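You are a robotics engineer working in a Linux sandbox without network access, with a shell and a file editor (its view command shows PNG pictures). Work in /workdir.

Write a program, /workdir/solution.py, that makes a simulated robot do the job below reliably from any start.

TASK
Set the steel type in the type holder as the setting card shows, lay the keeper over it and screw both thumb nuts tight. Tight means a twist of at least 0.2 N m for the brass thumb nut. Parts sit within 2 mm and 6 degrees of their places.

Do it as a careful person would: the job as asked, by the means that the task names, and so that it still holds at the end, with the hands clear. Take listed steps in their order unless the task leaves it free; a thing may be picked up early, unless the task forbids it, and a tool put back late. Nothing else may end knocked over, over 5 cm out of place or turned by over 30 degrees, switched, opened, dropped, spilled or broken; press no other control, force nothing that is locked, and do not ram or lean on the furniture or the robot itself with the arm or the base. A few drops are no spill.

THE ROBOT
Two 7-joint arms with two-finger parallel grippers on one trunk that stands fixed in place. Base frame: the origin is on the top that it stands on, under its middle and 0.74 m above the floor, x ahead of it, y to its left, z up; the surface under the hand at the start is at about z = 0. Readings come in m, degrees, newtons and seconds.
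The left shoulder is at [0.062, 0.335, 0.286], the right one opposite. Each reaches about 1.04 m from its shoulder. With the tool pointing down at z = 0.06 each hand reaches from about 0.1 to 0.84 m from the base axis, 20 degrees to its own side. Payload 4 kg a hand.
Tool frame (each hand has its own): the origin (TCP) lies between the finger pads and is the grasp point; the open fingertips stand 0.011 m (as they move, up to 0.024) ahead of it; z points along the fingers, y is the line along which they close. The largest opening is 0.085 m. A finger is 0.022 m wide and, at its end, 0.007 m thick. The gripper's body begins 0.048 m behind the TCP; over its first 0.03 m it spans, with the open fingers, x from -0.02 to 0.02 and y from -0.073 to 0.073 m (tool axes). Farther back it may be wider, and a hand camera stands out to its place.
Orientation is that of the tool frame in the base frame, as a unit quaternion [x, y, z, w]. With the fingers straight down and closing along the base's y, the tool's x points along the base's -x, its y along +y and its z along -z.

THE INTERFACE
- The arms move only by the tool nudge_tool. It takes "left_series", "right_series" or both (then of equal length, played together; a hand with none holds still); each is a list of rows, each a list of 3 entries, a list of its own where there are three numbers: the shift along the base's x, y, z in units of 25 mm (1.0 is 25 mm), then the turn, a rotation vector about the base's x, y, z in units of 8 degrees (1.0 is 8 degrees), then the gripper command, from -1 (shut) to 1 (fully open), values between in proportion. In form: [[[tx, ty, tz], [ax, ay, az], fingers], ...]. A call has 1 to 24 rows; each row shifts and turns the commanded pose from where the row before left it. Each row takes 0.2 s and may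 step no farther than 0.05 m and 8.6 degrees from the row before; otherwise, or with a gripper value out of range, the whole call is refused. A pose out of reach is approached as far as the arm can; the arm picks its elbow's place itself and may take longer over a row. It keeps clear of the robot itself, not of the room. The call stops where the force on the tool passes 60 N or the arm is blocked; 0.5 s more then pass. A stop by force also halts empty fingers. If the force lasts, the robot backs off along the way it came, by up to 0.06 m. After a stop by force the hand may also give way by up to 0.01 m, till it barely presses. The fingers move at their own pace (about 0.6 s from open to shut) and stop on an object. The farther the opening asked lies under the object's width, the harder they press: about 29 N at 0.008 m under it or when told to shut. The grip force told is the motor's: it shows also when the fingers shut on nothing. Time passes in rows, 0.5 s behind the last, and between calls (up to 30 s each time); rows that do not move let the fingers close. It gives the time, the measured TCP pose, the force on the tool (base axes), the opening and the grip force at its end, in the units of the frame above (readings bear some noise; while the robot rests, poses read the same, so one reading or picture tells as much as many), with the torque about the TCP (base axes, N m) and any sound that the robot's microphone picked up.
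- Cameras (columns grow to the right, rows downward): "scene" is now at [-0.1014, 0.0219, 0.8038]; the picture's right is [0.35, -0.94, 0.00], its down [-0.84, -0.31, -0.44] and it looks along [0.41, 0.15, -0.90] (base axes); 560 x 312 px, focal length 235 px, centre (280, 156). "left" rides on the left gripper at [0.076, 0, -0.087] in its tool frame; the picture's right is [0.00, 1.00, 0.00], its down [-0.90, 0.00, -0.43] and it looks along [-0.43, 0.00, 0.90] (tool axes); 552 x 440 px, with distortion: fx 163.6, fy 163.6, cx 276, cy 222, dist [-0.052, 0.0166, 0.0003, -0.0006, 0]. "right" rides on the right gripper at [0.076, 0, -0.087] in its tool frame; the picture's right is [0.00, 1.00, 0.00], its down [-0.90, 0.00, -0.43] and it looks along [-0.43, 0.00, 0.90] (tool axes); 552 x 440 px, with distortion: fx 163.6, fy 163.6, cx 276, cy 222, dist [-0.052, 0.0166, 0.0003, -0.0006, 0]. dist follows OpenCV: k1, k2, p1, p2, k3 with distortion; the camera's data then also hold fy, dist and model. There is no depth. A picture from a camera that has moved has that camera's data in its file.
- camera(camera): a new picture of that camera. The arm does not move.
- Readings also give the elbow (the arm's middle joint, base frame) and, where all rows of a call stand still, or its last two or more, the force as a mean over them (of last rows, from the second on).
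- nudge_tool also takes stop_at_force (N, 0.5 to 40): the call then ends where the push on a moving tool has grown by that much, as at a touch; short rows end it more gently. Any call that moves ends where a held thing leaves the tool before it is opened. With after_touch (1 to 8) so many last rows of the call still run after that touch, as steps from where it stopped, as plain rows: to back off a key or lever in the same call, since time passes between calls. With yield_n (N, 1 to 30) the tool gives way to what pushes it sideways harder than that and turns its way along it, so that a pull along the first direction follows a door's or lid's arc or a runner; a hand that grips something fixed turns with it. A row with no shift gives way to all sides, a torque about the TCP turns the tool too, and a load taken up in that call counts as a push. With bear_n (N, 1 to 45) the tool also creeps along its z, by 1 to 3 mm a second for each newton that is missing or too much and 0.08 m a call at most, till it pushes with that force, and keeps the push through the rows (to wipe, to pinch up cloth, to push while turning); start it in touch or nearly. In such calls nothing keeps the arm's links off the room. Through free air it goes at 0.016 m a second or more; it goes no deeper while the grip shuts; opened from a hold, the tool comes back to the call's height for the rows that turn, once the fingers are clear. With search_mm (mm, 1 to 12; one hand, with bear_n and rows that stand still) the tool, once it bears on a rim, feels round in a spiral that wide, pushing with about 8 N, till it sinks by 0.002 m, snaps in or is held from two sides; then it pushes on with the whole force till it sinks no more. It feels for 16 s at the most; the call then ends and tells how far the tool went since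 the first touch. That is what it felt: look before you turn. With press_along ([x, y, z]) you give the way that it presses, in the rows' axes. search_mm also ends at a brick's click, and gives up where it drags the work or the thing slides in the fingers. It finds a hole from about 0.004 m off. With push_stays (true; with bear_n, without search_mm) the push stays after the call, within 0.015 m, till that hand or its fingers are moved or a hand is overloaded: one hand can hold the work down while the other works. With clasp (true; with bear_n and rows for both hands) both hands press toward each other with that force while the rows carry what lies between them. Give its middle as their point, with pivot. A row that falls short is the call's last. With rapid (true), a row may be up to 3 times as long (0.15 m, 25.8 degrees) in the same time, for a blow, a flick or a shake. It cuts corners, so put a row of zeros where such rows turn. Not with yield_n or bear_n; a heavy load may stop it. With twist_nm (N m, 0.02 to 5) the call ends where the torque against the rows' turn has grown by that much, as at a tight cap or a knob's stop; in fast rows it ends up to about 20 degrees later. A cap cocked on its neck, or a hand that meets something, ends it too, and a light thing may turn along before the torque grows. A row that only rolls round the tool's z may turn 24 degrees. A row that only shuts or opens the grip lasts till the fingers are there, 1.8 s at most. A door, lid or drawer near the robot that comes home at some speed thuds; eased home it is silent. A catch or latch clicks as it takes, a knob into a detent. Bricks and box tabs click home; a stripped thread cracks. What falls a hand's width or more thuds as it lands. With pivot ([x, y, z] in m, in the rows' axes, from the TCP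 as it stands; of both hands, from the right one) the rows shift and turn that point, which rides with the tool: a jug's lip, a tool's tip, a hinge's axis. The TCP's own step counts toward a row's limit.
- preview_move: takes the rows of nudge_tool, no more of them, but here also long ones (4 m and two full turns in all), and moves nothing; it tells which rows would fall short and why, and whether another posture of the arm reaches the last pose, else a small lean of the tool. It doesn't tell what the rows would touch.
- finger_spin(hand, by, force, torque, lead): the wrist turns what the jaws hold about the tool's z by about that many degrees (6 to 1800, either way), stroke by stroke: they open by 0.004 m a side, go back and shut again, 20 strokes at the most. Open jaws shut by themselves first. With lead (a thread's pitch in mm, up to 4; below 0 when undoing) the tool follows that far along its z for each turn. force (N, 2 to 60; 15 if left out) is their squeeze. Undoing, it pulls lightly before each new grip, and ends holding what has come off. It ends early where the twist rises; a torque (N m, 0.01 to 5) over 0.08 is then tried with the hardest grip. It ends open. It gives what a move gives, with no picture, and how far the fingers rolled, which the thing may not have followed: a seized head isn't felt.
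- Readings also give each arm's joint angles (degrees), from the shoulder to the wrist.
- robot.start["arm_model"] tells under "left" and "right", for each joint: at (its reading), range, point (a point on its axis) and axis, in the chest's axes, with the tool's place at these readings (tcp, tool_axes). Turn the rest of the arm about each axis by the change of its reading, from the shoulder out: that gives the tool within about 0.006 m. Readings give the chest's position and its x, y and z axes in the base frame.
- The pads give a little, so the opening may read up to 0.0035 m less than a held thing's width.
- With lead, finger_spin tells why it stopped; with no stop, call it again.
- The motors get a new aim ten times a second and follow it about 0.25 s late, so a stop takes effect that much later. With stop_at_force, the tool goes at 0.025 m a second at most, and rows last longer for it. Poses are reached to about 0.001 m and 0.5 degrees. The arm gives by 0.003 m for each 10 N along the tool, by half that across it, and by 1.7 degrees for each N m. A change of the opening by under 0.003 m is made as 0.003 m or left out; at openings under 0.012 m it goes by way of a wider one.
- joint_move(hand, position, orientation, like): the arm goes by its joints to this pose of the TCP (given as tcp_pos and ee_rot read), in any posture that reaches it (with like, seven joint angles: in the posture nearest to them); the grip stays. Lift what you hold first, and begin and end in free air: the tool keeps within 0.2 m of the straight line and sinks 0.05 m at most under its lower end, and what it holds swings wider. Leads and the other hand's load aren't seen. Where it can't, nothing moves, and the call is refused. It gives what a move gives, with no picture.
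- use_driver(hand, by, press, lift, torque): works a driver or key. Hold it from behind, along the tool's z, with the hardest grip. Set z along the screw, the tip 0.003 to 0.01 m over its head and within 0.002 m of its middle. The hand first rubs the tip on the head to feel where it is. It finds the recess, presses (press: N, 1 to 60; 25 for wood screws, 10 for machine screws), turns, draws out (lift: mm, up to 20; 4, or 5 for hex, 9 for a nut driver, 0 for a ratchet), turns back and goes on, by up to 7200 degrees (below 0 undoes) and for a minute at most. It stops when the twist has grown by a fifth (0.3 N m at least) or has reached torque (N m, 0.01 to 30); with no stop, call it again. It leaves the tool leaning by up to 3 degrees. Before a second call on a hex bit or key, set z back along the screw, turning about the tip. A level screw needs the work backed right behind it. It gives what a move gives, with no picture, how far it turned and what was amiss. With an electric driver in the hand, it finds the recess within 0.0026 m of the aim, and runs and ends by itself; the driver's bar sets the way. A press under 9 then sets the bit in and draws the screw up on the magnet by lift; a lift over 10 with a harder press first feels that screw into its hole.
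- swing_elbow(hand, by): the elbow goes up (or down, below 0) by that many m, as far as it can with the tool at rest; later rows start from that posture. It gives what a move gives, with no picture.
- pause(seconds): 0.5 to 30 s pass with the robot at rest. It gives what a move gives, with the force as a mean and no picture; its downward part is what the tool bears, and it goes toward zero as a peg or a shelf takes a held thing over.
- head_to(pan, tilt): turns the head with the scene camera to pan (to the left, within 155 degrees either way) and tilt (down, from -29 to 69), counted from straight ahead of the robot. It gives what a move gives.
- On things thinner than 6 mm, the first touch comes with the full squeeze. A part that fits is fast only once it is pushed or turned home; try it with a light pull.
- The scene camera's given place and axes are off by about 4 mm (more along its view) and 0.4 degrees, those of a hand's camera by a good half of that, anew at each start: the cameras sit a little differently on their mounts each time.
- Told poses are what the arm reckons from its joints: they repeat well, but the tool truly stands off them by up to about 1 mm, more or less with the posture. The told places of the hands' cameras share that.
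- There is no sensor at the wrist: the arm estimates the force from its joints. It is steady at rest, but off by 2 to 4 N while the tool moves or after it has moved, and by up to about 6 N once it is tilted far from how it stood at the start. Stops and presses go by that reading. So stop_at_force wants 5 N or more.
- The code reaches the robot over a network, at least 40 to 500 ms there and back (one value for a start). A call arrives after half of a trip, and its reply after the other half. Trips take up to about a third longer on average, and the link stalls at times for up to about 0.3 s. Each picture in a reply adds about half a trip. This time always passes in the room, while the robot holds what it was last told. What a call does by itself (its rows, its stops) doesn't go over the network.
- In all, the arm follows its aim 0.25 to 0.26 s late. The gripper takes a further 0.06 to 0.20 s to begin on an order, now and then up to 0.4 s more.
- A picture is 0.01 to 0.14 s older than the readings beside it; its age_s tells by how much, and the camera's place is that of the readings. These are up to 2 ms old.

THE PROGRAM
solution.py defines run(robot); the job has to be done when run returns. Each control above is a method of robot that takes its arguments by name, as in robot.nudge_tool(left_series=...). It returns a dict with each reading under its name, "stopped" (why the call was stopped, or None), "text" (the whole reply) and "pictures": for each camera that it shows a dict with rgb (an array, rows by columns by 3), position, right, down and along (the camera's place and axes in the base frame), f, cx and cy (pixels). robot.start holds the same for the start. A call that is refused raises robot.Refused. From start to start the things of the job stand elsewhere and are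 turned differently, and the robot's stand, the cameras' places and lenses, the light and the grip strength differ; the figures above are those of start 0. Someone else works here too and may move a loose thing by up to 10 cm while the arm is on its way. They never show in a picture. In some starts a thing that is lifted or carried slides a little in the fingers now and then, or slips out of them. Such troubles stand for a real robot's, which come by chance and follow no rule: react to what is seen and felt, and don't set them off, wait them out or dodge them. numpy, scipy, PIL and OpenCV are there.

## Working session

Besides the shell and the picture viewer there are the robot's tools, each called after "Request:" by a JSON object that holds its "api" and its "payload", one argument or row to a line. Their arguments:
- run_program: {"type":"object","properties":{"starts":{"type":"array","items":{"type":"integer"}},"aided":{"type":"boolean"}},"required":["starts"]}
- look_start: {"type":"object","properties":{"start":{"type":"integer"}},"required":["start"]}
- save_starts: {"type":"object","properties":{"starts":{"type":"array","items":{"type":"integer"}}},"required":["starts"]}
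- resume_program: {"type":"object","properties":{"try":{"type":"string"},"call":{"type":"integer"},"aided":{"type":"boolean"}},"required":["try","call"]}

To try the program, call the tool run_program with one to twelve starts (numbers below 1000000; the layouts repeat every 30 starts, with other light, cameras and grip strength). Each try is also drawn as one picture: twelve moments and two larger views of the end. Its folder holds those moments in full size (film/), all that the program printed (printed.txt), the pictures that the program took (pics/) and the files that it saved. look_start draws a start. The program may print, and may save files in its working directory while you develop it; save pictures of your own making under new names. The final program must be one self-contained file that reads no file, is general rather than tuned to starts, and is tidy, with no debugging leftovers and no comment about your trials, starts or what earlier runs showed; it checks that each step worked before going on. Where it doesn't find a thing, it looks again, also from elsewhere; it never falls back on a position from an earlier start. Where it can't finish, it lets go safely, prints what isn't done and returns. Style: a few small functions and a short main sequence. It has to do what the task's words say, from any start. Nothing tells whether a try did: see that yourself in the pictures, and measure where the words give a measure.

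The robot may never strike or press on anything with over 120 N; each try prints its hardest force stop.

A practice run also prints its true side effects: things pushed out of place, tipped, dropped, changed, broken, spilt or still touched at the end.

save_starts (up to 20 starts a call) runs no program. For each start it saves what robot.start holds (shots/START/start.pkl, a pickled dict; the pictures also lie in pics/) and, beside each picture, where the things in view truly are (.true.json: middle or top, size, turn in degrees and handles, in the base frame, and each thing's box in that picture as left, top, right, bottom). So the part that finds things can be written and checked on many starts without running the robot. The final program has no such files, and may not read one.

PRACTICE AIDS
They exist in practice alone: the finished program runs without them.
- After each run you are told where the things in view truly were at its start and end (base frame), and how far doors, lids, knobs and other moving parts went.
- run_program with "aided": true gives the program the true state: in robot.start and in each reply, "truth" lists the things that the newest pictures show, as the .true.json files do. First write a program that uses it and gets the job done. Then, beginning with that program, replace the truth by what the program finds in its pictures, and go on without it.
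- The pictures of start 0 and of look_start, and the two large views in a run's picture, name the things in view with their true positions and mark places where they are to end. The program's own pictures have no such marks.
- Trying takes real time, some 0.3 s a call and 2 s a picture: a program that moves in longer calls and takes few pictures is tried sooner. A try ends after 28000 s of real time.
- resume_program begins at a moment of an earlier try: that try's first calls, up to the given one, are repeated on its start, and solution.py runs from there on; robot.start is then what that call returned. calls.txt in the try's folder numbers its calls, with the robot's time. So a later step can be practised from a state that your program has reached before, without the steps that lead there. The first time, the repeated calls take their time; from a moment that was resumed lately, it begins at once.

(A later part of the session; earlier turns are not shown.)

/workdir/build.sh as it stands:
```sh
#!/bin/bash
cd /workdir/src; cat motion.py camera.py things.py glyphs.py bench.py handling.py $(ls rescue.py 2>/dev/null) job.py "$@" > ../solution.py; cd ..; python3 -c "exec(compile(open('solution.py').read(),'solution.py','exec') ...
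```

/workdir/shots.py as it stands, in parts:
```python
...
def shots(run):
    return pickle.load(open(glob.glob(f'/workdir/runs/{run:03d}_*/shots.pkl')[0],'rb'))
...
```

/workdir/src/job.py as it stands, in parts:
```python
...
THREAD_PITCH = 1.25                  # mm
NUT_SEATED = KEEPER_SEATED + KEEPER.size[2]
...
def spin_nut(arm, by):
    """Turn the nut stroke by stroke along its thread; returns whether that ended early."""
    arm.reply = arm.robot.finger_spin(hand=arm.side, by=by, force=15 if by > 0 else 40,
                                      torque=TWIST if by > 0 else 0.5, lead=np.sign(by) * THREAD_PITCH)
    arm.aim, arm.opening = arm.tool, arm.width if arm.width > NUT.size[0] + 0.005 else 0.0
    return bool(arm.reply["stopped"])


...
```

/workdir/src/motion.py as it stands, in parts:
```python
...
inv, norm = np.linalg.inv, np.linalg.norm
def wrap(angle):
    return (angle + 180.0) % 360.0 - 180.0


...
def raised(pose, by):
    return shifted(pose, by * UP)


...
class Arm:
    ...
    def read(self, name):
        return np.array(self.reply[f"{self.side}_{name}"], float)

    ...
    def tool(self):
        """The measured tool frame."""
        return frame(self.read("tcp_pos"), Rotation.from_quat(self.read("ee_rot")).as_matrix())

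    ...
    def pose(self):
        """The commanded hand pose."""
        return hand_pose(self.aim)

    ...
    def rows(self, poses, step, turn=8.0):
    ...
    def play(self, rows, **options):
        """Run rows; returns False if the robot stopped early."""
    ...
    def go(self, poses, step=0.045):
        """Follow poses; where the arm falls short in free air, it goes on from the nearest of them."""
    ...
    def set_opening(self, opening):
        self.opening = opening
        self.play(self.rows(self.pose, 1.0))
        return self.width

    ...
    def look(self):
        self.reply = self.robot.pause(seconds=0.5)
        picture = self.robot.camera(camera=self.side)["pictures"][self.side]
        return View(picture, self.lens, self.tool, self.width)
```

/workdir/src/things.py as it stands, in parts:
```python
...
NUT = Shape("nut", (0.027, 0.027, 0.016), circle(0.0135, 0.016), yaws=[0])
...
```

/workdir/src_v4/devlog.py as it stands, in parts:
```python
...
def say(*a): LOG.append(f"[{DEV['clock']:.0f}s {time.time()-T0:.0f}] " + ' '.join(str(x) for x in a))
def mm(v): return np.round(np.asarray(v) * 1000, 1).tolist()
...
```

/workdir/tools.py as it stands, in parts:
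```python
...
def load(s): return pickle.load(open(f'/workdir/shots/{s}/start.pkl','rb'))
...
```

```bash
cd /workdir/runs; for s in 0 1 2 4 6 7 8 10; do echo "--- $s"; grep -E "INDUCED|TROUBLE|SHORT|LOOKED|tighten|put down" 034_start$s/log.txt | cut -c1-150 | head -32; done
```

```text
--- 0
[198s 133] INDUCED DROP type [191.7, 195.7, 70.7]
[198s 133] TROUBLE a part slipped out of the fingers call 116
[250s 178] LOOKED FOR type [174.9, 216.3, 6.7] tilt 90.0 figure seven type err [-0.8, -0.6, 0.7] yaw 24.4 tilt 90
[293s 210]   put down [   0.11    0.14    0.07 -179.9     0.12]
[333s 252] LOOKED FOR type [91.9, 140.7, 6.0] tilt 90.0 figure seven type err [-0.1, -0.0, 0.0] yaw 113.3 tilt 90
[382s 285]   put down [  0.36  -0.07   0.08 135.11 -41.95]
[421s 312] LOOKED FOR type [350.0, -60.0, 0.0] tilt 0.0 figure seven type err [-1.0, 0.0, 0.0] yaw 0.0 tilt 0
[592s 469]     SHORT right feel_round new rows 2 pose [  0.25   0.25   0.06 -90.05  -0.27] q [ 63.5  55.2 -18.5  68.7  18.4  57.9   5.6] elbow [ 0.22 
[596s 473]     SHORT right set_opening let_go rows 1 pose [  0.24   0.25   0.05 -90.16  -0.08] q [ 63.4  56.1 -19.   67.9  17.8  59.    6.1] elbow [ 0
[598s 476] TROUBLE a piece of type does not stand in its pocket call 394
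[630s 500]     SHORT right go rise_to rows 1 pose [  0.17   0.2    0.09 -75.07 -14.85] q [ 74.   54.3 -16.3  65.9  18.7  76.2  12.7] elbow [ 0.16 -0. 
[633s 502]     SHORT right go rise_to rows 1 pose [  0.17   0.2    0.09 -75.07 -14.85] q [ 74.   54.3 -16.3  65.9  18.7  76.2  12.7] elbow [ 0.16 -0. 
[636s 504]     SHORT right go rise_to rows 1 pose [  0.17   0.2    0.09 -75.07 -14.85] q [ 74.   54.3 -16.3  65.9  18.7  76.2  12.7] elbow [ 0.16 -0. 
[636s 504] TROUBLE the right arm does not get through call 424
[641s 507]     SHORT right go rise_to rows 2 pose [  0.17   0.2    0.09 -75.07 -14.85] q [ 74.   54.3 -16.3  65.9  18.7  76.2  12.7] elbow [ 0.16 -0. 
[644s 510]     SHORT right go rise_to rows 2 pose [  0.17   0.2    0.09 -75.07 -14.85] q [ 74.   54.3 -16.3  65.9  18.7  76.2  12.7] elbow [ 0.16 -0. 
[647s 512]     SHORT right go rise_to rows 2 pose [  0.17   0.2    0.09 -75.07 -14.85] q [ 74.   54.3 -16.3  65.9  18.7  76.2  12.7] elbow [ 0.16 -0. 
[647s 512] TROUBLE the right arm does not get through call 431
[652s 514]     SHORT right go rise_to rows 2 pose [  0.17   0.2    0.09 -75.07 -14.85] q [ 74.   54.3 -16.3  65.9  18.7  76.2  12.7] elbow [ 0.16 -0. 
[655s 516]     SHORT right go rise_to rows 2 pose [  0.17   0.2    0.09 -75.07 -14.85] q [ 74.   54.3 -16.3  65.9  18.7  76.2  12.7] elbow [ 0.16 -0. 
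[658s 518]     SHORT right go rise_to rows 2 pose [  0.17   0.2    0.09 -75.07 -14.85] q [ 74.   54.3 -16.3  65.9  18.7  76.2  12.7] elbow [ 0.16 -0. 
[658s 518] TROUBLE the right arm does not get through call 438
[662s 521]     SHORT right go rise_to rows 2 pose [  0.17   0.2    0.09 -75.07 -14.85] q [ 74.   54.3 -16.3  65.9  18.7  76.2  12.7] elbow [ 0.16 -0. 
[666s 522]     SHORT right go rise_to rows 2 pose [  0.17   0.2    0.09 -75.07 -14.85] q [ 74.   54.3 -16.3  65.9  18.7  76.2  12.7] elbow [ 0.16 -0. 
[669s 524]     SHORT right go rise_to rows 2 pose [  0.17   0.2    0.09 -75.07 -14.85] q [ 74.   54.3 -16.3  65.9  18.7  76.2  12.7] elbow [ 0.16 -0. 
[669s 524] TROUBLE the right arm does not get through call 445
[673s 527]     SHORT right go rise_to rows 2 pose [  0.17   0.2    0.09 -75.07 -14.85] q [ 74.   54.3 -16.3  65.9  18.7  76.2  12.7] elbow [ 0.16 -0. 
[676s 528]     SHORT right go rise_to rows 2 pose [  0.17   0.2    0.09 -75.07 -14.85] q [ 74.   54.3 -16.3  65.9  18.7  76.2  12.7] elbow [ 0.16 -0. 
[680s 530]     SHORT right go rise_to rows 2 pose [  0.17   0.2    0.09 -75.07 -14.85] q [ 74.   54.3 -16.3  65.9  18.7  76.2  12.7] elbow [ 0.16 -0. 
[680s 530] TROUBLE the right arm does not get through call 452
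[684s 532]     SHORT right go rise_to rows 2 pose [  0.17   0.2    0.09 -75.07 -14.85] q [ 74.   54.3 -16.3  65.9  18.7  76.2  12.7] elbow [ 0.16 -0. 
[687s 534]     SHORT right go rise_to rows 2 pose [  0.17   0.2    0.09 -75.07 -14.85] q [ 74.   54.3 -16.3  65.9  18.7  76.2  12.7] elbow [ 0.16 -0. 
--- 1
[234s 156] INDUCED MOVE type block 0.058
[261s 171] TROUBLE the type is no longer where it was call 139
[315s 205] LOOKED FOR type [218.3, 96.3, 6.0] tilt 0.0 figure seven type err [0.3, -1.7, -0.0] yaw 0.1 tilt 0
[353s 228] INDUCED DROP type [240.0, 10.9, 66.7]
[353s 228] TROUBLE a part slipped out of the fingers call 191
[408s 273] LOOKED FOR type [233.8, 47.4, 15.3] tilt 0.0 figure seven type err [0.8, 2.4, 0.3] yaw -0.8 tilt 0
[453s 303] INDUCED DROP type [245.7, -115.8, 68.3]
[453s 303] TROUBLE a part slipped out of the fingers call 247
[598s 437] LOOKED FOR type [355.9, -81.8, 6.7] tilt 90.0 figure seven type err [0.9, 2.4, 0.7] yaw -82.0 tilt 90
[646s 474]   put down [  0.39   0.12   0.07  89.82 -49.93]
[695s 510] LOOKED FOR type [390.0, 140.0, 0.0] tilt 0.0 figure seven type err [0.0, 0.0, 0.0] yaw 0.0 tilt 0
[759s 567]     SHORT left feel_round new rows 2 pose [ 0.25 -0.11  0.06 89.59  0.92] q [ 47.2  44.6 -32.1  99.8  32.3  43.6  -6.9] elbow [0.26 0.12 0.
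[764s 571] TROUBLE a piece of type does not stand in its pocket call 413
[815s 606] LOOKED FOR type [240.3, -111.7, 7.8] tilt 0.0 figure seven type err [0.3, 1.3, -0.2] yaw 0.4 tilt 0
[1248s 971] INDUCED MOVE nut 0.052
[1266s 998] TROUBLE the nut is no longer where it was call 770
[1468s 1158] LOOKED FOR nut [337.2, -343.7, 0.5] tilt 0.0 brass thumb nut err [-0.8, -0.7, 0.5] yaw 174.2 tilt 0
[1508s 1185] INDUCED DROP nut [312.5, -156.2, 102.8]
[1508s 1185] TROUBLE a part slipped out of the fingers call 883
[1561s 1231] LOOKED FOR nut [318.5, -168.3, 0.0] tilt 0.0 brass thumb nut err [-0.5, -1.3, 0.0] yaw 142.4 tilt 0
[1800s 1464]   tighten True 71.9
[1832s 1489] INDUCED DROP nut [173.5, -175.0, 98.0]
[1832s 1489] TROUBLE a part slipped out of the fingers call 990
[1878s 1531] LOOKED FOR nut [157.7, -202.7, 17.0] tilt 180.0 brass thumb nut err [0.7, 3.3, 1.0] yaw 117.9 tilt 180
[1952s 1610] TROUBLE a part slipped out of the fingers call 1040
[2000s 1652] LOOKED FOR nut [157.7, -201.6, 16.8] tilt 180.0 brass thumb nut err [0.7, 1.4, 0.8] yaw -19.3 tilt 180
[2090s 1752]   put down [  0.34   0.23   0.07 135.4   42.34]
[2160s 1810] LOOKED FOR nut [342.7, 225.5, 13.8] tilt 90.0 brass thumb nut err [0.3, 0.8, -0.2] yaw 23.7 tilt 88
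[2234s 1871]   put down [  0.11  -0.12   0.07 -89.42 -41.62]
[2361s 1964] LOOKED FOR nut [110.0, -137.1, 0.7] tilt 0.0 brass thumb nut err [-0.0, 1.9, 0.7] yaw 110.8 tilt 0
[2387s 1982] TROUBLE a part slipped out of the fingers call 1233
[2471s 2047] LOOKED FOR nut [110.0, -134.0, 0.1] tilt 0.0 brass thumb nut err [1.0, 2.0, 0.1] yaw -4.5 tilt 0
--- 2
[510s 382] INDUCED DROP type [273.4, 207.4, 73.0]
[510s 382] TROUBLE a part slipped out of the fingers call 394
[574s 442] LOOKED FOR type [266.1, 189.1, 28.3] tilt 90.0 figure four type err [2.0, -0.1, -0.7] yaw 148.6 tilt 90
[615s 476] INDUCED DROP type [111.0, 1.2, 57.9]
[615s 476] TROUBLE a part slipped out of the fingers call 448
[755s 604] LOOKED FOR type [160.3, -2.3, 6.5] tilt 90.0 figure four type err [1.5, 0.2, 0.5] yaw -145.5 tilt 90
[814s 646]   put down [   0.15    0.1     0.07 -179.76   -0.01]
[872s 698] LOOKED FOR type [130.1, 100.8, 6.0] tilt 90.0 figure four type err [0.1, -0.6, 0.0] yaw 101.7 tilt 90
[941s 746]   put down [  0.11  -0.     0.08 -89.96 -42.2 ]
[1011s 799] LOOKED FOR type [110.0, -20.0, 0.0] tilt 0.0 figure four type err [1.0, 0.0, 0.0] yaw 0.0 tilt 0
[1147s 904]     SHORT right go approach rows 35 pose [   0.46   -0.2     0.18 -160.41    0.19] q [  2.7  24.9 -20.9 102.   10.1  54.8  -8.1] elbow [ 0
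[1178s 933] INDUCED DROP keeper [246.0, 129.8, 56.0]
[1178s 933] TROUBLE a part slipped out of the fingers call 778
[1248s 1006] LOOKED FOR keeper [245.6, 129.9, 35.7] tilt 0.0 type keeper err [0.6, -0.1, -0.8] yaw -0.3 tilt 0
[1317s 1060]     SHORT right feel_down new rows 6 pose [  0.25   0.23   0.08 -21.97  -0.09] q [ 46.4  66.3 -62.8  69.3  57.5  75.4  52.4] elbow [ 0.33
[1524s 1274]   tighten True 69.6
[1792s 1546]   tighten True 69.5
--- 4
[188s 142] INDUCED MOVE type block 0.034
[194s 146] TROUBLE the type is no longer where it was call 138
[292s 213] LOOKED FOR type [149.3, -84.5, 6.0] tilt 0.0 figure three type err [0.3, -0.5, 0.0] yaw 0.1 tilt 0
[635s 492] INDUCED MOVE keeper 0.031
[656s 510] INDUCED DROP keeper [204.7, 39.5, 99.0]
[656s 510] TROUBLE a part slipped out of the fingers call 512
[712s 565] LOOKED FOR keeper [193.9, 65.9, 11.4] tilt 11.9 type keeper err [-1.6, 0.0, 3.8] yaw 179.5 tilt 4
[712s 567] TROUBLE no hand can take the keeper to its place call 550
[808s 647] LOOKED FOR keeper [194.7, 68.0, 7.3] tilt 3.8 type keeper err [-0.3, 2.1, -0.2] yaw -179.6 tilt 4
[875s 702]   put down [   0.23   -0.46    0.07 -179.77  -13.1 ]
[948s 769] INDUCED DROP nut [330.2, 175.5, 92.9]
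[948s 769] TROUBLE a part slipped out of the fingers call 688
[1049s 872] LOOKED FOR nut [322.3, 139.4, 0.0] tilt 0.0 brass thumb nut err [-0.7, -0.6, 0.0] yaw 17.2 tilt 0
[1294s 1166]   tighten True 69.7
[1535s 1445]   tighten True 71.0
--- 6
[214s 152] INDUCED DROP type [195.7, 186.1, 67.6]
[214s 152] TROUBLE a part slipped out of the fingers call 124
[261s 196] LOOKED FOR type [197.4, 165.0, 31.4] tilt 90.0 figure seven type err [1.2, -0.4, -0.6] yaw 1.9 tilt 90
[299s 223] INDUCED DROP type [220.2, 118.5, 93.2]
[299s 223] TROUBLE a part slipped out of the fingers call 168
[522s 400] LOOKED FOR type [123.4, 41.0, 6.0] tilt 90.0 figure seven type err [0.2, -0.1, 0.0] yaw 166.1 tilt 90
[592s 459]   put down [  0.27  -0.06   0.07 179.68   0.07]
[644s 509] LOOKED FOR type [252.1, -59.5, 6.0] tilt 90.0 figure seven type err [0.1, -0.4, 0.0] yaw 54.9 tilt 90
[706s 548]   put down [   0.26   -0.03    0.07 -134.7    50.23]
[756s 582] LOOKED FOR type [270.0, -20.0, 0.0] tilt 0.0 figure seven type err [0.0, 1.0, 0.0] yaw 0.0 tilt 0
[925s 715] INDUCED MOVE holder 0.086
[1286s 1019] INDUCED DROP keeper [195.3, 128.9, 97.3]
[1286s 1019] TROUBLE a part slipped out of the fingers call 762
[1352s 1080] LOOKED FOR keeper [271.4, 125.6, 3.1] tilt 0.0 type keeper err [0.4, -0.4, -0.4] yaw 179.9 tilt 168
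[1352s 1085] TROUBLE no clear way for the left hand call 795
[1454s 1167] LOOKED FOR keeper [273.1, 125.6, 3.6] tilt 12.0 type keeper err [1.6, -0.3, 0.1] yaw 0.1 tilt 168
[1500s 1198] TROUBLE a part slipped out of the fingers call 848
[1622s 1289] LOOKED FOR keeper [318.1, -227.8, 0.0] tilt 0.0 type keeper err [0.1, 0.2, -0.5] yaw 0.0 tilt 180
[1717s 1358] INDUCED DROP nut [283.6, 151.0, 98.7]
[1717s 1358] TROUBLE a part slipped out of the fingers call 947
[1846s 1468] LOOKED FOR nut [239.8, 154.6, 16.6] tilt 180.0 brass thumb nut err [1.8, -0.4, 0.6] yaw -160.6 tilt 180
[1928s 1562]   put down [ 0.28 -0.13  0.07 45.47 58.18]
[1982s 1606] LOOKED FOR nut [276.7, -131.7, 15.0] tilt 90.0 brass thumb nut err [2.0, 1.8, 1.0] yaw 0.9 tilt 88
[2029s 1646]   put down [ 0.28 -0.17  0.07 45.56 58.37]
[2085s 1690] LOOKED FOR nut [268.5, -180.7, 0.4] tilt 0.0 brass thumb nut err [1.5, 1.3, 0.4] yaw 149.7 tilt 0
[2365s 2030]   tighten True 70.6
[2597s 2280]     SHORT left set_opening resists_twist rows 1 pose [  0.2    0.03   0.07 144.36  -0.5 ] q [ 61.9  27.2  -5.  126.2   5.8  27.7 -36. ] e
[2654s 2351]   tighten True 70.3
--- 7
[124s 84] INDUCED MOVE holder 0.031
[193s 142] INDUCED DROP type [245.8, 185.1, 50.3]
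[193s 142] TROUBLE a part slipped out of the fingers call 138
[224s 178] LOOKED FOR type [242.7, 177.1, 28.8] tilt 90.0 figure seven type err [0.1, -0.3, -0.2] yaw 74.2 tilt 90
[318s 240]   put down [ 0.24 -0.37  0.07 44.99 49.85]
[392s 284] LOOKED FOR type [230.0, -380.0, 0.0] tilt 0.0 figure seven type err [0.0, 0.0, 0.0] yaw 0.0 tilt 0
[418s 299] INDUCED DROP type [356.0, -44.5, 62.5]
[418s 299] TROUBLE a part slipped out of the fingers call 275
[545s 425] LOOKED FOR type [362.3, -100.0, 0.0] tilt 0.0 figure seven type err [-0.7, -0.0, -0.0] yaw -4.1 tilt 0
[821s 659] INDUCED MOVE type block 0.055
[835s 668] TROUBLE the type is no longer where it was call 597
[880s 701] LOOKED FOR type [252.2, -152.5, 6.0] tilt 0.0 figure four type err [1.2, -2.5, -0.0] yaw 0.3 tilt 0
[996s 796] INDUCED DROP keeper [359.4, 115.5, 93.0]
[996s 796] TROUBLE a part slipped out of the fingers call 726
[1061s 863] LOOKED FOR keeper [359.0, 116.8, 17.2] tilt 0.0 type keeper err [-1.0, -0.2, -0.3] yaw 0.1 tilt 0
[1123s 914] TROUBLE the nut is no longer where it was call 806
[1324s 1073] LOOKED FOR nut [333.9, 248.9, 0.0] tilt 0.0 brass thumb nut err [-0.1, -0.1, 0.0] yaw -114.3 tilt 0
[1566s 1327]   tighten True 71.4
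[1595s 1349] INDUCED DROP nut [244.2, 24.2, 113.7]
[1595s 1349] TROUBLE a part slipped out of the fingers call 973
[1721s 1456] LOOKED FOR nut [359.8, -35.0, 16.0] tilt 180.0 brass thumb nut err [-0.2, 1.0, 0.0] yaw 49.4 tilt 180
[1796s 1538]   put down [  0.15  -0.02   0.07 171.01   1.19]
[1833s 1567] TROUBLE no clear way for the left hand call 1110
[1892s 1617] LOOKED FOR nut [150.5, -21.6, 16.8] tilt 180.0 n/a
[1942s 1672] INDUCED DROP nut [157.1, 38.5, 98.7]
[1942s 1672] TROUBLE a part slipped out of the fingers call 1162
[2074s 1787] LOOKED FOR nut [146.7, -18.9, 16.0] tilt 180.0 brass thumb nut err [0.7, -0.9, 0.0] yaw 156.5 tilt 180
[2137s 1864]     SHORT right feel_down new rows 4 pose [   0.34    0.53    0.02 -134.77   49.62] q [ 79.6  80.6  -4.8  34.1  59.4  35.  -74.2] elbow [
[2142s 1867]     SHORT right go let_go rows 3 pose [   0.34    0.53    0.06 -134.55   49.14] q [ 78.9  77.1  -6.8  34.7  57.3  37.6 -69.8] elbow [0.14
[2143s 1868]   put down [   0.34    0.53    0.07 -134.77   49.62]
[2207s 1910] TROUBLE the type block is not to be found call 1302
[2268s 1953] TROUBLE the type block is not to be found call 1333
--- 8
[328s 254]     SHORT left feel_round new rows 2 pose [ 0.24  0.09  0.05 90.04  2.04] q [ 32.1  30.9 -27.2 133.1  38.8  21.6  -1.6] elbow [0.24 0.22 0.
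[334s 259]     SHORT left go rise_to rows 1 pose [ 0.24  0.09  0.11 89.5   1.79] q [ 20.2  24.2 -41.2 129.2  26.3  33.7   9.6] elbow [0.22 0.28 0.67] 
[415s 323] INDUCED MOVE type block 0.09
[422s 327] TROUBLE the type is no longer where it was call 319
[471s 360] LOOKED FOR type [180.7, -73.5, 6.0] tilt 0.0 figure seven type err [-1.3, 0.5, -0.0] yaw 0.2 tilt 0
[544s 422] INDUCED DROP type [242.8, 168.8, 49.6]
[544s 422] TROUBLE a part slipped out of the fingers call 423
[575s 449] LOOKED FOR type [243.5, 169.7, 7.7] tilt 0.0 figure three type err [-0.5, 0.7, -0.3] yaw -0.5 tilt 0
[581s 454]     SHORT right go approach rows 15 pose [  0.18   0.21   0.11 -75.69 -10.67] q [ 67.7  53.9 -27.5  64.1  26.   77.7   9.1] elbow [ 0.19 -0
[584s 456]     SHORT right go approach rows 8 pose [  0.18   0.22   0.11 -76.65 -11.08] q [ 67.9  54.8 -27.3  62.6  25.5  78.7   8.9] elbow [ 0.19 -0.
[587s 458]     SHORT right go approach rows 8 pose [  0.18   0.22   0.11 -77.03 -10.7 ] q [ 68.   54.7 -27.1  62.8  25.5  78.1   8.4] elbow [ 0.19 -0.
[587s 458] TROUBLE the right arm does not get through call 464
[646s 502] LOOKED FOR type [223.2, 380.0, 6.0] tilt 0.0 letter p type err [-0.8, -0.0, 0.0] yaw 0.2 tilt 0
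[758s 591] INDUCED DROP keeper [243.0, 127.2, 93.7]
[758s 591] TROUBLE a part slipped out of the fingers call 600
[816s 629]     SHORT left go try_travel rows 59 pose [   0.14    0.08    0.14 -134.55   15.01] q [ 111.7   17.2   33.6  127.1    4.2   46.8 -127.2] el
[826s 654] LOOKED FOR keeper [291.8, 137.1, 0.0] tilt 0.0 type keeper err [-1.2, 0.1, -0.5] yaw -180.0 tilt 0
[826s 654] INDUCED MOVE keeper 0.065
[849s 669] TROUBLE the keeper is no longer where it was call 644
[932s 741] LOOKED FOR keeper [292.0, 136.7, 4.7] tilt 16.2 type keeper err [-0.3, -0.3, 4.1] yaw -179.9 tilt 0
[932s 743] TROUBLE no hand can take the keeper to its place call 688
[990s 797] LOOKED FOR keeper [291.3, 138.0, 4.7] tilt 15.5 type keeper err [-1.0, 1.0, 4.1] yaw 0.3 tilt 0
[990s 799] TROUBLE no hand can take the keeper to its place call 719
[1076s 878] LOOKED FOR keeper [291.7, 136.3, 0.4] tilt 0.0 type keeper err [-1.3, -0.7, -0.1] yaw -179.7 tilt 0
[1076s 880] TROUBLE no hand can take the keeper to its place call 756
[1136s 939] LOOKED FOR keeper [290.8, 136.7, 3.7] tilt 11.2 type keeper err [-1.7, -0.3, 3.1] yaw -0.1 tilt 0
[1136s 941] TROUBLE no hand can take the keeper to its place call 785
[1192s 1003] LOOKED FOR keeper [292.1, 137.7, 0.0] tilt 0.0 type keeper err [-0.9, 0.7, -0.5] yaw -179.9 tilt 0
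[1192s 1005] TROUBLE no hand can take the keeper to its place call 814
[1245s 1062] LOOKED FOR keeper [292.2, 137.7, 0.0] tilt 0.0 type keeper err [-0.8, 0.7, -0.5] yaw -179.8 tilt 0
[1245s 1064] TROUBLE no hand can take the keeper to its place call 841
[1306s 1122] LOOKED FOR keeper [291.8, 138.1, 3.1] tilt 10.6 type keeper err [-0.7, 1.1, 2.6] yaw 0.5 tilt 0
--- 10
[146s 101] INDUCED DROP type [259.8, 168.0, 78.3]
[146s 101] TROUBLE a part slipped out of the fingers call 94
[177s 131] LOOKED FOR type [279.6, 122.0, 8.5] tilt 90.0 letter k type err [-0.0, -0.4, -0.5] yaw 1.4 tilt 90
[177s 136] TROUBLE no hand can take the type to its place call 120
[227s 182] LOOKED FOR type [279.4, 122.6, 8.5] tilt 90.0 letter k type err [-0.0, -0.0, -0.5] yaw 0.4 tilt 90
[256s 202] TROUBLE a part slipped out of the fingers call 158
[289s 237] LOOKED FOR type [280.0, 118.5, 8.9] tilt 90.0 letter k type err [-0.5, -0.4, -0.1] yaw -0.3 tilt 90
[332s 267]   put down [  0.11   0.1    0.08 179.94  -0.87]
[435s 350] LOOKED FOR type [90.5, 99.6, 8.5] tilt 90.0 letter k type err [-0.5, -0.4, -0.5] yaw -0.2 tilt 90
[495s 391]   put down [  0.15  -0.04   0.08 -90.19 -41.84]
[550s 436] LOOKED FOR type [150.0, -60.0, 0.0] tilt 0.0 letter k type err [0.0, 0.0, 0.0] yaw 0.0 tilt 0
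[559s 442]     SHORT left go try_travel rows 44 pose [   0.4     0.38    0.23 -174.52  -21.34] q [-6.  25.3  3.3 93.2 -0.1 82.7  3.8] elbow [0.24 0.35
[598s 472] INDUCED DROP type [245.0, 201.9, 55.9]
[598s 472] TROUBLE a part slipped out of the fingers call 371
[628s 498] LOOKED FOR type [244.5, 201.9, 7.8] tilt 0.0 letter k type err [-0.5, -0.1, -0.2] yaw 0.0 tilt 0
[886s 708] TROUBLE a part slipped out of the fingers call 618
[951s 764] LOOKED FOR type [268.7, 462.2, 15.1] tilt 62.6 figure two type err [0.2, -1.1, 0.9] yaw -0.6 tilt 67
[1007s 808]   put down [  0.39  -0.06   0.07 134.94  11.62]
[1048s 852] LOOKED FOR type [404.3, -75.8, 8.5] tilt 90.0 figure two type err [-0.0, -1.3, -0.5] yaw -0.4 tilt 90
[1103s 892]   put down [   0.17   -0.02    0.08 -180.    -41.81]
[1139s 923] LOOKED FOR type [150.0, -20.0, 0.0] tilt 0.0 figure two type err [-1.0, 0.0, 0.0] yaw 0.0 tilt 0
[1280s 1051] INDUCED MOVE keeper 0.071
[1300s 1063] TROUBLE the keeper is no longer where it was call 901
[1359s 1120] LOOKED FOR keeper [338.3, 141.9, 16.9] tilt 0.0 type keeper err [-0.7, -0.1, -0.6] yaw -179.9 tilt 0
[1436s 1181] INDUCED DROP nut [394.2, 62.8, 87.7]
[1436s 1181] TROUBLE a part slipped out of the fingers call 989
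[1540s 1278] LOOKED FOR nut [410.0, 20.5, 0.0] tilt 0.0 brass thumb nut err [-0.0, -0.5, 0.0] yaw -116.3 tilt 0
[1756s 1511]   tighten True 70.1
[2013s 1830]   tighten True 70.9
```

```bash
cd /workdir/runs && awk '/1561s/,/1832s/' 034_start1/log.txt | grep -v "align\|glyph" | cut -c1-260 | head -40; echo; tail -14 034_start1/log.txt | cut -c1-260
```

```text
[1561s 1226]   finds [(1.88, [318.4, -167.7, 8.9]), (-0.7, [272.2, -152.4, 61.9]), (-0.83, [333.3, -111.2, 70.4])]
[1561s 1231]   refined [318.5, -168.2, 8.6] up [ 0. -0.  1.] border [0.88] filled [0.95] views 5
[1561s 1231]   closely at [312.5, -156.2, 30.0] True shot 140
[1561s 1231] LOOKED FOR nut [318.5, -168.3, 0.0] tilt 0.0 brass thumb nut err [-0.5, -1.3, 0.0] yaw 142.4 tilt 0
[1590s 1247] == call 920 nut ('left', 'pick', array([   0.32,   -0.17,    0.03, -173.58,    0.  ]), 'place', array([   0.24,   -0.07,    0.08, -156.52,   -0.  ]), 'goal', [238.9, -65.3, 52.6], 'cost', 0, 'of', 504, 'q', [50, 46, -23, 77, 19, 60, -83])
[1594s 1250]   confirm ([1.3, 2.8, 0.0], 'brass thumb nut err [0.8, 1.5, 0.0] yaw 142.4 tilt 0') shot 140
[1604s 1256]   picked w 0.028
[1617s 1268]   aim shot 142 change [0.5, -0.5, 0.4] [0. 0. 0.] | held brass thumb nut err [0.6, 1.9, -0.7] yaw 141.8 tilt 0 | base type keeper err [0.9, 1.6, -1.1] yaw -0.3 tilt 0 z 35.4
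[1631s 1278]     # 951 nudge_tool STOP stopped in row 5 (left hand): the force on the tool changed by as much as was asked; the commanded pose now li
[1632s 1280]     # 952 nudge_tool STOP stopped in row 4 (left hand): the force on the tool changed by as much as was asked; the commanded pose now li
[1632s 1280]   felt to 50.6 F [ 0.3  2.3 -1.4]
[1650s 1303]   SEARCHED to 46.8
[1717s 1373]     # 954 spin [237.8, -61.2, 71.9] 0.0412 ['fingers rolled: 1030.0']
[1762s 1422]     # 955 spin [237.5, -61.4, 69.9] 0.0412 ['fingers rolled: 524.0']
[1799s 1463]     # 967 nudge_tool STOP stopped in row 12 (left hand): the torque grew by the amount asked; the commanded pose is now the measured one
[1800s 1464]   resists True turned -40
[1800s 1464]   tighten True 71.9
[1806s 1469] find_again nut True brass thumb nut err [0.9, 2.0, 0.0] yaw 82.0 tilt 0 shot 143
[1811s 1472] == call 976 nut ('left', 'pick', array([  0.37,   0.06,   0.03, 144.  ,   0.  ]), 'place', array([   0.24,   -0.28,    0.08, -164.52,   -0.  ]), 'goal', [244.3, -275.2, 52.6], 'cost', 0, 'of', 260, 'q', [37, 30, -5, 108, 4, 42, -8])
[1814s 1475]   confirm ([0.9, -0.3, 0.0], 'brass thumb nut err [1.7, 1.7, 0.0] yaw 82.0 tilt 0') shot 144
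[1821s 1479]   picked w 0.0276
[1832s 1489] INDUCED DROP nut [173.5, -175.0, 98.0]

[2599s 2153]      align take_aim 0.66 [2.8, -0.2, -1.0] [ 0.   -0.    0.04]
[2599s 2153]      align see_held 0.71 [-0.7, -0.1, -0.6] [ 0. -0. -0.]
[2599s 2153]   aim shot 193 change [0.6, -0.3, 0.6] [0. 0. 0.] | held brass thumb nut err [0.8, 0.2, -0.1] yaw -23.4 tilt 1 | base type keeper err [0.3, 1.1, -2.0] yaw -0.2 tilt 0 z 34.5
[2609s 2161]     # 1356 nudge_tool STOP stopped in row 5 (left hand): the force on the tool changed by as much as was asked; the commanded pose now li
[2610s 2164]     # 1357 nudge_tool STOP stopped in row 3 (left hand): the force on the tool changed by as much as was asked; the commanded pose now li
[2610s 2164]   felt to 48.7 F [1.8 0.7 0.7]
[2675s 2246]     # 1358 spin [242.8, -273.4, 73.9] 0.0412 ['fingers rolled: 990.0']
[2748s 2335]     # 1359 spin [243.2, -273.8, 71.7] 0.0412 ['fingers rolled: 900.0']
[2786s 2378]     # 1360 finger_spin STOP the twist at the wrist rose to the torque asked for
[2786s 2378]     # 1360 spin [243.0, -273.8, 71.4] 0.0412 ['fingers rolled: 270.0', 'stopped: the twist at the wrist rose to the torque asked for']
[2816s 2412]     # 1371 nudge_tool STOP stopped in row 2 (left hand): the torque grew by the amount asked; the commanded pose is now the measured one
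[2818s 2414]   resists True turned -2
[2818s 2414]   tighten True 71.7
[2834s 2423] end
```

```bash
cd /workdir/runs && awk '/^\[5[4-9][0-9]s/,/^\[636s/' 034_start0/log.txt | cut -c1-420 | head -50
```

```text
[540s 410]      glyph check_type 0.95 [0.6, -0.0] figure three type err [-0.1, -0.1, 0.3] yaw -0.0 tilt 0
[544s 413] == call 361 type ('right', 'pick', array([   0.17,   -0.05,    0.05, -109.78,    0.  ]), 'place', array([  0.24,   0.25,   0.05, -90.05,  -0.  ]), 'goal', [244.9, 254.5, 8.3], 'cost', 3, 'of', 47, 'q', [54, 20, -18, 128, 12, 33, -10])
[547s 415]      glyph confirm 0.95 [0.4, 0.0] 
[547s 415]   confirm ([-0.1, -0.4, -0.0], 'figure five type err [-0.2, -0.0, -0.0] yaw 0.2 tilt 0') shot 50
[552s 419]   picked w 0.0167
[563s 432]      align take_aim 1.0 [0.2, 0.1, -0.1] [0. 0. 0.]
[563s 432]      glyph see_held_type 0.95 [0.0, 0.2] 
[563s 432]      foot 0.82 [-0.0, -0.2, 0.2]
[563s 432]      glyph see_held_type 0.94 [0.4, 0.2] 
[563s 432]      foot 0.77 [-0.0, 0.6, 0.8]
[563s 432]   aim shot 52 change [0.0, -0.2, -0.2] [0.57 0.04 0.  ] | held figure five type err [-0.1, -0.0, 0.0] yaw -0.3 tilt 7 | base type holder err [-0.0, 0.2] yaw -0.0 tilt 0 z 0.2
[570s 439]     # 386 nudge_tool STOP stopped in row 6 (right hand): the force on the tool changed by as much as was asked; the commanded pose now l
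[572s 441]     # 387 nudge_tool STOP stopped in row 4 (right hand): the force on the tool changed by as much as was asked; the commanded pose now l
[572s 441]   felt to 21.0 F [-0.4 -0.6 -0.1]
[592s 469]     SHORT right feel_round new rows 2 pose [  0.25   0.25   0.06 -90.05  -0.27] q [ 63.5  55.2 -18.5  68.7  18.4  57.9   5.6] elbow [ 0.22 -0.02  0.53] []
[592s 469]   SEARCHED to 14.9
[596s 473]     SHORT right set_opening let_go rows 1 pose [  0.24   0.25   0.05 -90.16  -0.08] q [ 63.4  56.1 -19.   67.9  17.8  59.    6.1] elbow [ 0.22 -0.02  0.52] []
[598s 476]      glyph check_type 0.72 [3.0, 1.2] figure five type err [0.2, 1.2, 0.2] yaw -0.0 tilt 0
[598s 476] TROUBLE a piece of type does not stand in its pocket call 394
[606s 481]      align find_again 1.0 [0.5, 1.5, 0.0] [ 0.    0.   -0.07]
[606s 481] find_again holder True type holder err [0.5, 0.8] yaw -0.1 tilt 0 shot 54
[621s 494]     preview: right hand would fall short: row 8 (row 8: the arm would meet the other arm; short by 0.007 m and 6.0 degrees; no clear posture reaches the last pose from here; it does with the tool turned by [-4.0, 14.0, -4.0] degrees about the base axes)
[630s 500]     SHORT right go rise_to rows 1 pose [  0.17   0.2    0.09 -75.07 -14.85] q [ 74.   54.3 -16.3  65.9  18.7  76.2  12.7] elbow [ 0.16 -0.    0.53] []
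[633s 502]     SHORT right go rise_to rows 1 pose [  0.17   0.2    0.09 -75.07 -14.85] q [ 74.   54.3 -16.3  65.9  18.7  76.2  12.7] elbow [ 0.16 -0.    0.53] []
[636s 504]     SHORT right go rise_to rows 1 pose [  0.17   0.2    0.09 -75.07 -14.85] q [ 74.   54.3 -16.3  65.9  18.7  76.2  12.7] elbow [ 0.16 -0.    0.53] []
```

```bash
cd /workdir/runs && grep -h "resists" 02[6-9]_start*/log.txt 03[0-4]_start*/log.txt | awk '{print $4,$6}' | sort | uniq -c | sort -k3 -n; cd ..; cat > tmp/n1.py <<'EOF'
import pickle,sys
S=pickle.load(open(sys.argv[1]+'/shots.pkl','rb'))
for i in map(int,sys.argv[2:]):
    print(i,S[i]['tag'],S[i]['call'],[(t['name'],t['centre'],t.get('tilt'),t.get('yaw')) for t in S[i]['truth'] if 'nut' in t['name'] or t['name']=='type keeper'])
EOF
./py tmp/n1.py runs/034_start1 143 144 145 150 160 170 180 190 192 193; sed -n '950,970p' runs/034_start1/calls.txt | cut -c1-250
```

```text
      8 False -60
      1 True -59
      1 True -42
      1 True -40
      1 True -31
      2 True -30
      1 True -16
      1 True -15
      1 True -14
      2 True -13
      2 True -12
      1 True -11
      2 True -10
      4 True -9
      2 True -8
      1 True -7
      4 True -6
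      3 True -5
      9 True -3
      8 True -2
      2 True -1
      1 left resists_twist
      1 right new
      3 left new
      6 False 38
143 views/locate 973 [('type keeper', [0.241, -0.167, 0.039], 0, -88.0), ('brass thumb nut', [0.374, 0.056, 0.008], 0, -82.0), ('brass thumb nut', [0.238, -0.061, 0.051], 0, 87.0)]
144 grasp/new 979 [('type keeper', [0.241, -0.167, 0.039], 0, -88.0), ('brass thumb nut', [0.374, 0.056, 0.008], 0, -82.0), ('brass thumb nut', [0.238, -0.061, 0.051], 0, 87.0)]
145 views/locate 996 [('type keeper', [0.241, -0.167, 0.039], 0, -88.0), ('brass thumb nut', [0.157, -0.206, 0.008], 180, 155.0), ('brass thumb nut', [0.238, -0.061, 0.051], 0, 87.0)]
150 views/look_round 1017 [('type keeper', [0.241, -0.167, 0.039], 0, -88.0), ('brass thumb nut', [0.157, -0.206, 0.008], 180, 155.0), ('brass thumb nut', [0.238, -0.061, 0.051], 0, 87.0)]
160 views/locate 1110 [('type keeper', [0.241, -0.167, 0.039], 0, -88.0), ('brass thumb nut', [0.348, 0.219, 0.014], 88, 48.0), ('brass thumb nut', [0.238, -0.061, 0.051], 0, 87.0)]
170 views/look_round 1197 [('type keeper', [0.241, -0.167, 0.039], 0, -88.0), ('brass thumb nut', [0.11, -0.139, 0.008], 0, 45.0), ('brass thumb nut', [0.238, -0.061, 0.051], 0, 87.0)]
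180 views/look_round 1265 [('type keeper', [0.241, -0.167, 0.039], 0, -88.0), ('brass thumb nut', [0.109, -0.136, 0.008], 0, 42.0), ('brass thumb nut', [0.238, -0.061, 0.051], 0, 87.0)]
190 views/look_round 1327 [('type keeper', [0.241, -0.167, 0.039], 0, -88.0), ('brass thumb nut', [0.171, -0.201, 0.008], 0, 60.0), ('brass thumb nut', [0.238, -0.061, 0.051], 0, 86.0)]
192 take_aim/new 1346 [('type keeper', [0.241, -0.167, 0.039], 0, -88.0), ('brass thumb nut', [0.157, -0.142, 0.104], 0, -125.0), ('brass thumb nut', [0.238, -0.061, 0.051], 0, 86.0)]
193 take_aim/new 1350 [('type keeper', [0.241, -0.167, 0.039], 0, -88.0), ('brass thumb nut', [0.176, -0.219, 0.104], 1, -125.0), ('brass thumb nut', [0.238, -0.061, 0.051], 0, 86.0)]
950 1628.9 s nudge_tool
951 1630.8 s nudge_tool
952 1632.5 s nudge_tool
953 1650.1 s nudge_tool
954 1716.6 s finger_spin
955 1761.8 s finger_spin
956 1768.3 s nudge_tool
957 1772.4 s nudge_tool
958 1774.0 s nudge_tool
959 1777.9 s nudge_tool
960 1779.5 s nudge_tool
961 1782.4 s nudge_tool
962 1784.5 s nudge_tool
963 1788.4 s nudge_tool
964 1790.5 s nudge_tool
965 1793.5 s nudge_tool
966 1795.0 s nudge_tool
967 1798.7 s nudge_tool
968 1800.3 s nudge_tool
969 1801.7 s nudge_tool
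970 1802.3 s preview_move
```

```bash
cd /workdir && cat > src/nuttest.py <<'EOF'

def choose_type(bench): pass
def set_line(bench): pass
def stroke(arm, grip, roll, twist):
    rolled = arm.roll - roll
    rolled += wrap(arm.pose[3] - grip[3] - rolled)
    arm.go([grip + [0, 0, 0, turn, 0] for turn in np.linspace(rolled, 0, 4)])
    t_open0 = arm.read('ft_torque')[2]
    arm.set_opening(0.0); t0 = arm.read('ft_torque')[2]
    arm.play(arm.rows(grip + [0, 0, 0, -60, 0], 1.0, 4.0), twist_nm=twist)
    arm.aim, stopped = arm.tool, bool(arm.reply['stopped']); t1 = arm.read('ft_torque')[2]; F = arm.read('ft_force'); ff = arm.read('finger_force')
    turned = wrap(arm.pose[3] - grip[3])
    arm.reply = arm.robot.pause(seconds=1.0); t2 = arm.read('ft_torque')[2]
    arm.set_opening(NUT.size[0] + 0.015); t3 = arm.read('ft_torque')[2]
    arm.reply = arm.robot.pause(seconds=1.0); t4 = arm.read('ft_torque')[2]
    arm.look(); n = min((t for t in DEV['truth'] if 'thumb nut' in t['name']), key=lambda t: norm(np.array(t['centre']) - arm.pose[:3]), default=dict(centre=[0, 0, 0], yaw=0))
    say('STROKE', twist, 'stop', int(stopped), 'turned', round(turned), 'open', t_open0, 'shut', t0, 'end', t1, 'pause', t2, 'opened', t3, 'pause', t4, 'grip', ff, 'nut', n['centre'][2], n['yaw'])
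    return t2 - t4
def tighten(arm):
    above, roll = arm.load_height - NUT_SEATED, arm.roll
    seated, arm.part = raised(arm.pose, arm.tool[2, 3] - arm.pose[2] - above), None
    say('ABOVE', mm(above))
    for _ in range(3):
        if above < 0.0012: break
        if spin_nut(arm, min(1800, 360 * (above - 0.001) * 1000 / THREAD_PITCH)): break
        above = arm.pose[2] - seated[2]
    count = 0
    for k in range(16):
        count += abs(stroke(arm, seated, roll, [0.25, 0.4, 1.0][k % 3])) > 0.15
        if count >= 5: break
    return True
EOF
./build.sh devlog.py nuttest.py; awk '/^\[214[0-9]s/,/^\[2268s/' runs/034_start7/log.txt | cut -c1-220 | head -20; for f in runs/02[5-9]_start*/log.txt runs/03[1-3]_start*/log.txt; do grep -q INDUCED $f || awk '/== call/{k=$6} /TROUBLE a part slipped/{printf "%s ",k}' $f; done; echo; ls -d runs/02[5-9]_start* runs/03[1-3]_start* | wc -l
```

```text
1819 solution.py
[2142s 1867]     SHORT right go let_go rows 3 pose [   0.34    0.53    0.06 -134.55   49.14] q [ 78.9  77.1  -6.8  34.7  57.3  37.6 -69.8] elbow [0.14 0.07 0.38] []
[2143s 1868]   put down [   0.34    0.53    0.07 -134.77   49.62]
[2144s 1869]     preview: right hand would fall short: row 1, 2, 3, 4, 5, 6, 7, 8, 9, 10 (row 1: the arm would meet the other arm; short by 0.046 m and 6.0 degrees; another posture of the arm reaches the last pose)
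[2144s 1869]     preview: right hand would fall short: row 1, 2, 3, 4, 5, 6, 7, 8, 9, 10, 11, 12, 13 (row 1: the arm would meet the other arm; short by 0.041 m and 6.0 degrees; another posture of the arm reaches the last
[2144s 1870]     preview: right hand would fall short: row 1, 2, 3, 4, 5, 6, 7, 8, 9, 10, 11, 12 (row 1: the arm would meet the other arm; short by 0.038 m and 5.0 degrees; another posture of the arm reaches the last pos
[2152s 1875]      align find_again 0.96 [-0.8, 0.0, 0.0] [0.   0.   0.16]
[2152s 1875] find_again holder True type holder err [-0.7, 0.3] yaw 0.2 tilt 0 shot 184
[2157s 1879] find_again type block False type block err [0.1, -0.7, -0.5] yaw -0.5 tilt 0 shot 185
[2181s 1894] find_again type block False type block err [0.1, -0.7, -0.5] yaw -0.5 tilt 0 shot 186
[2203s 1908] find_again type block False type block err [0.1, -0.7, -0.5] yaw -0.5 tilt 0 shot 187
[2207s 1910] find_again type block False type block err [0.1, -0.7, -0.5] yaw -0.5 tilt 0 shot 188
[2207s 1910] TROUBLE the type block is not to be found call 1302
[2213s 1915]      align find_again 0.96 [-2.8, 0.1, 0.0] [0.   0.   0.12]
[2213s 1915] find_again holder True type holder err [-0.6, 0.1] yaw 0.1 tilt 0 shot 189
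[2219s 1920] find_again type block False type block err [0.1, -0.7, -0.5] yaw -0.5 tilt 0 shot 190
[2242s 1935] find_again type block False type block err [0.1, -0.7, -0.5] yaw -0.5 tilt 0 shot 191
[2264s 1949] find_again type block False type block err [0.1, -0.7, -0.5] yaw -0.5 tilt 0 shot 192
[2268s 1953] find_again type block False type block err [0.1, -0.7, -0.5] yaw -0.5 tilt 0 shot 193
type type type type type type type type type type nut type type 
41
```

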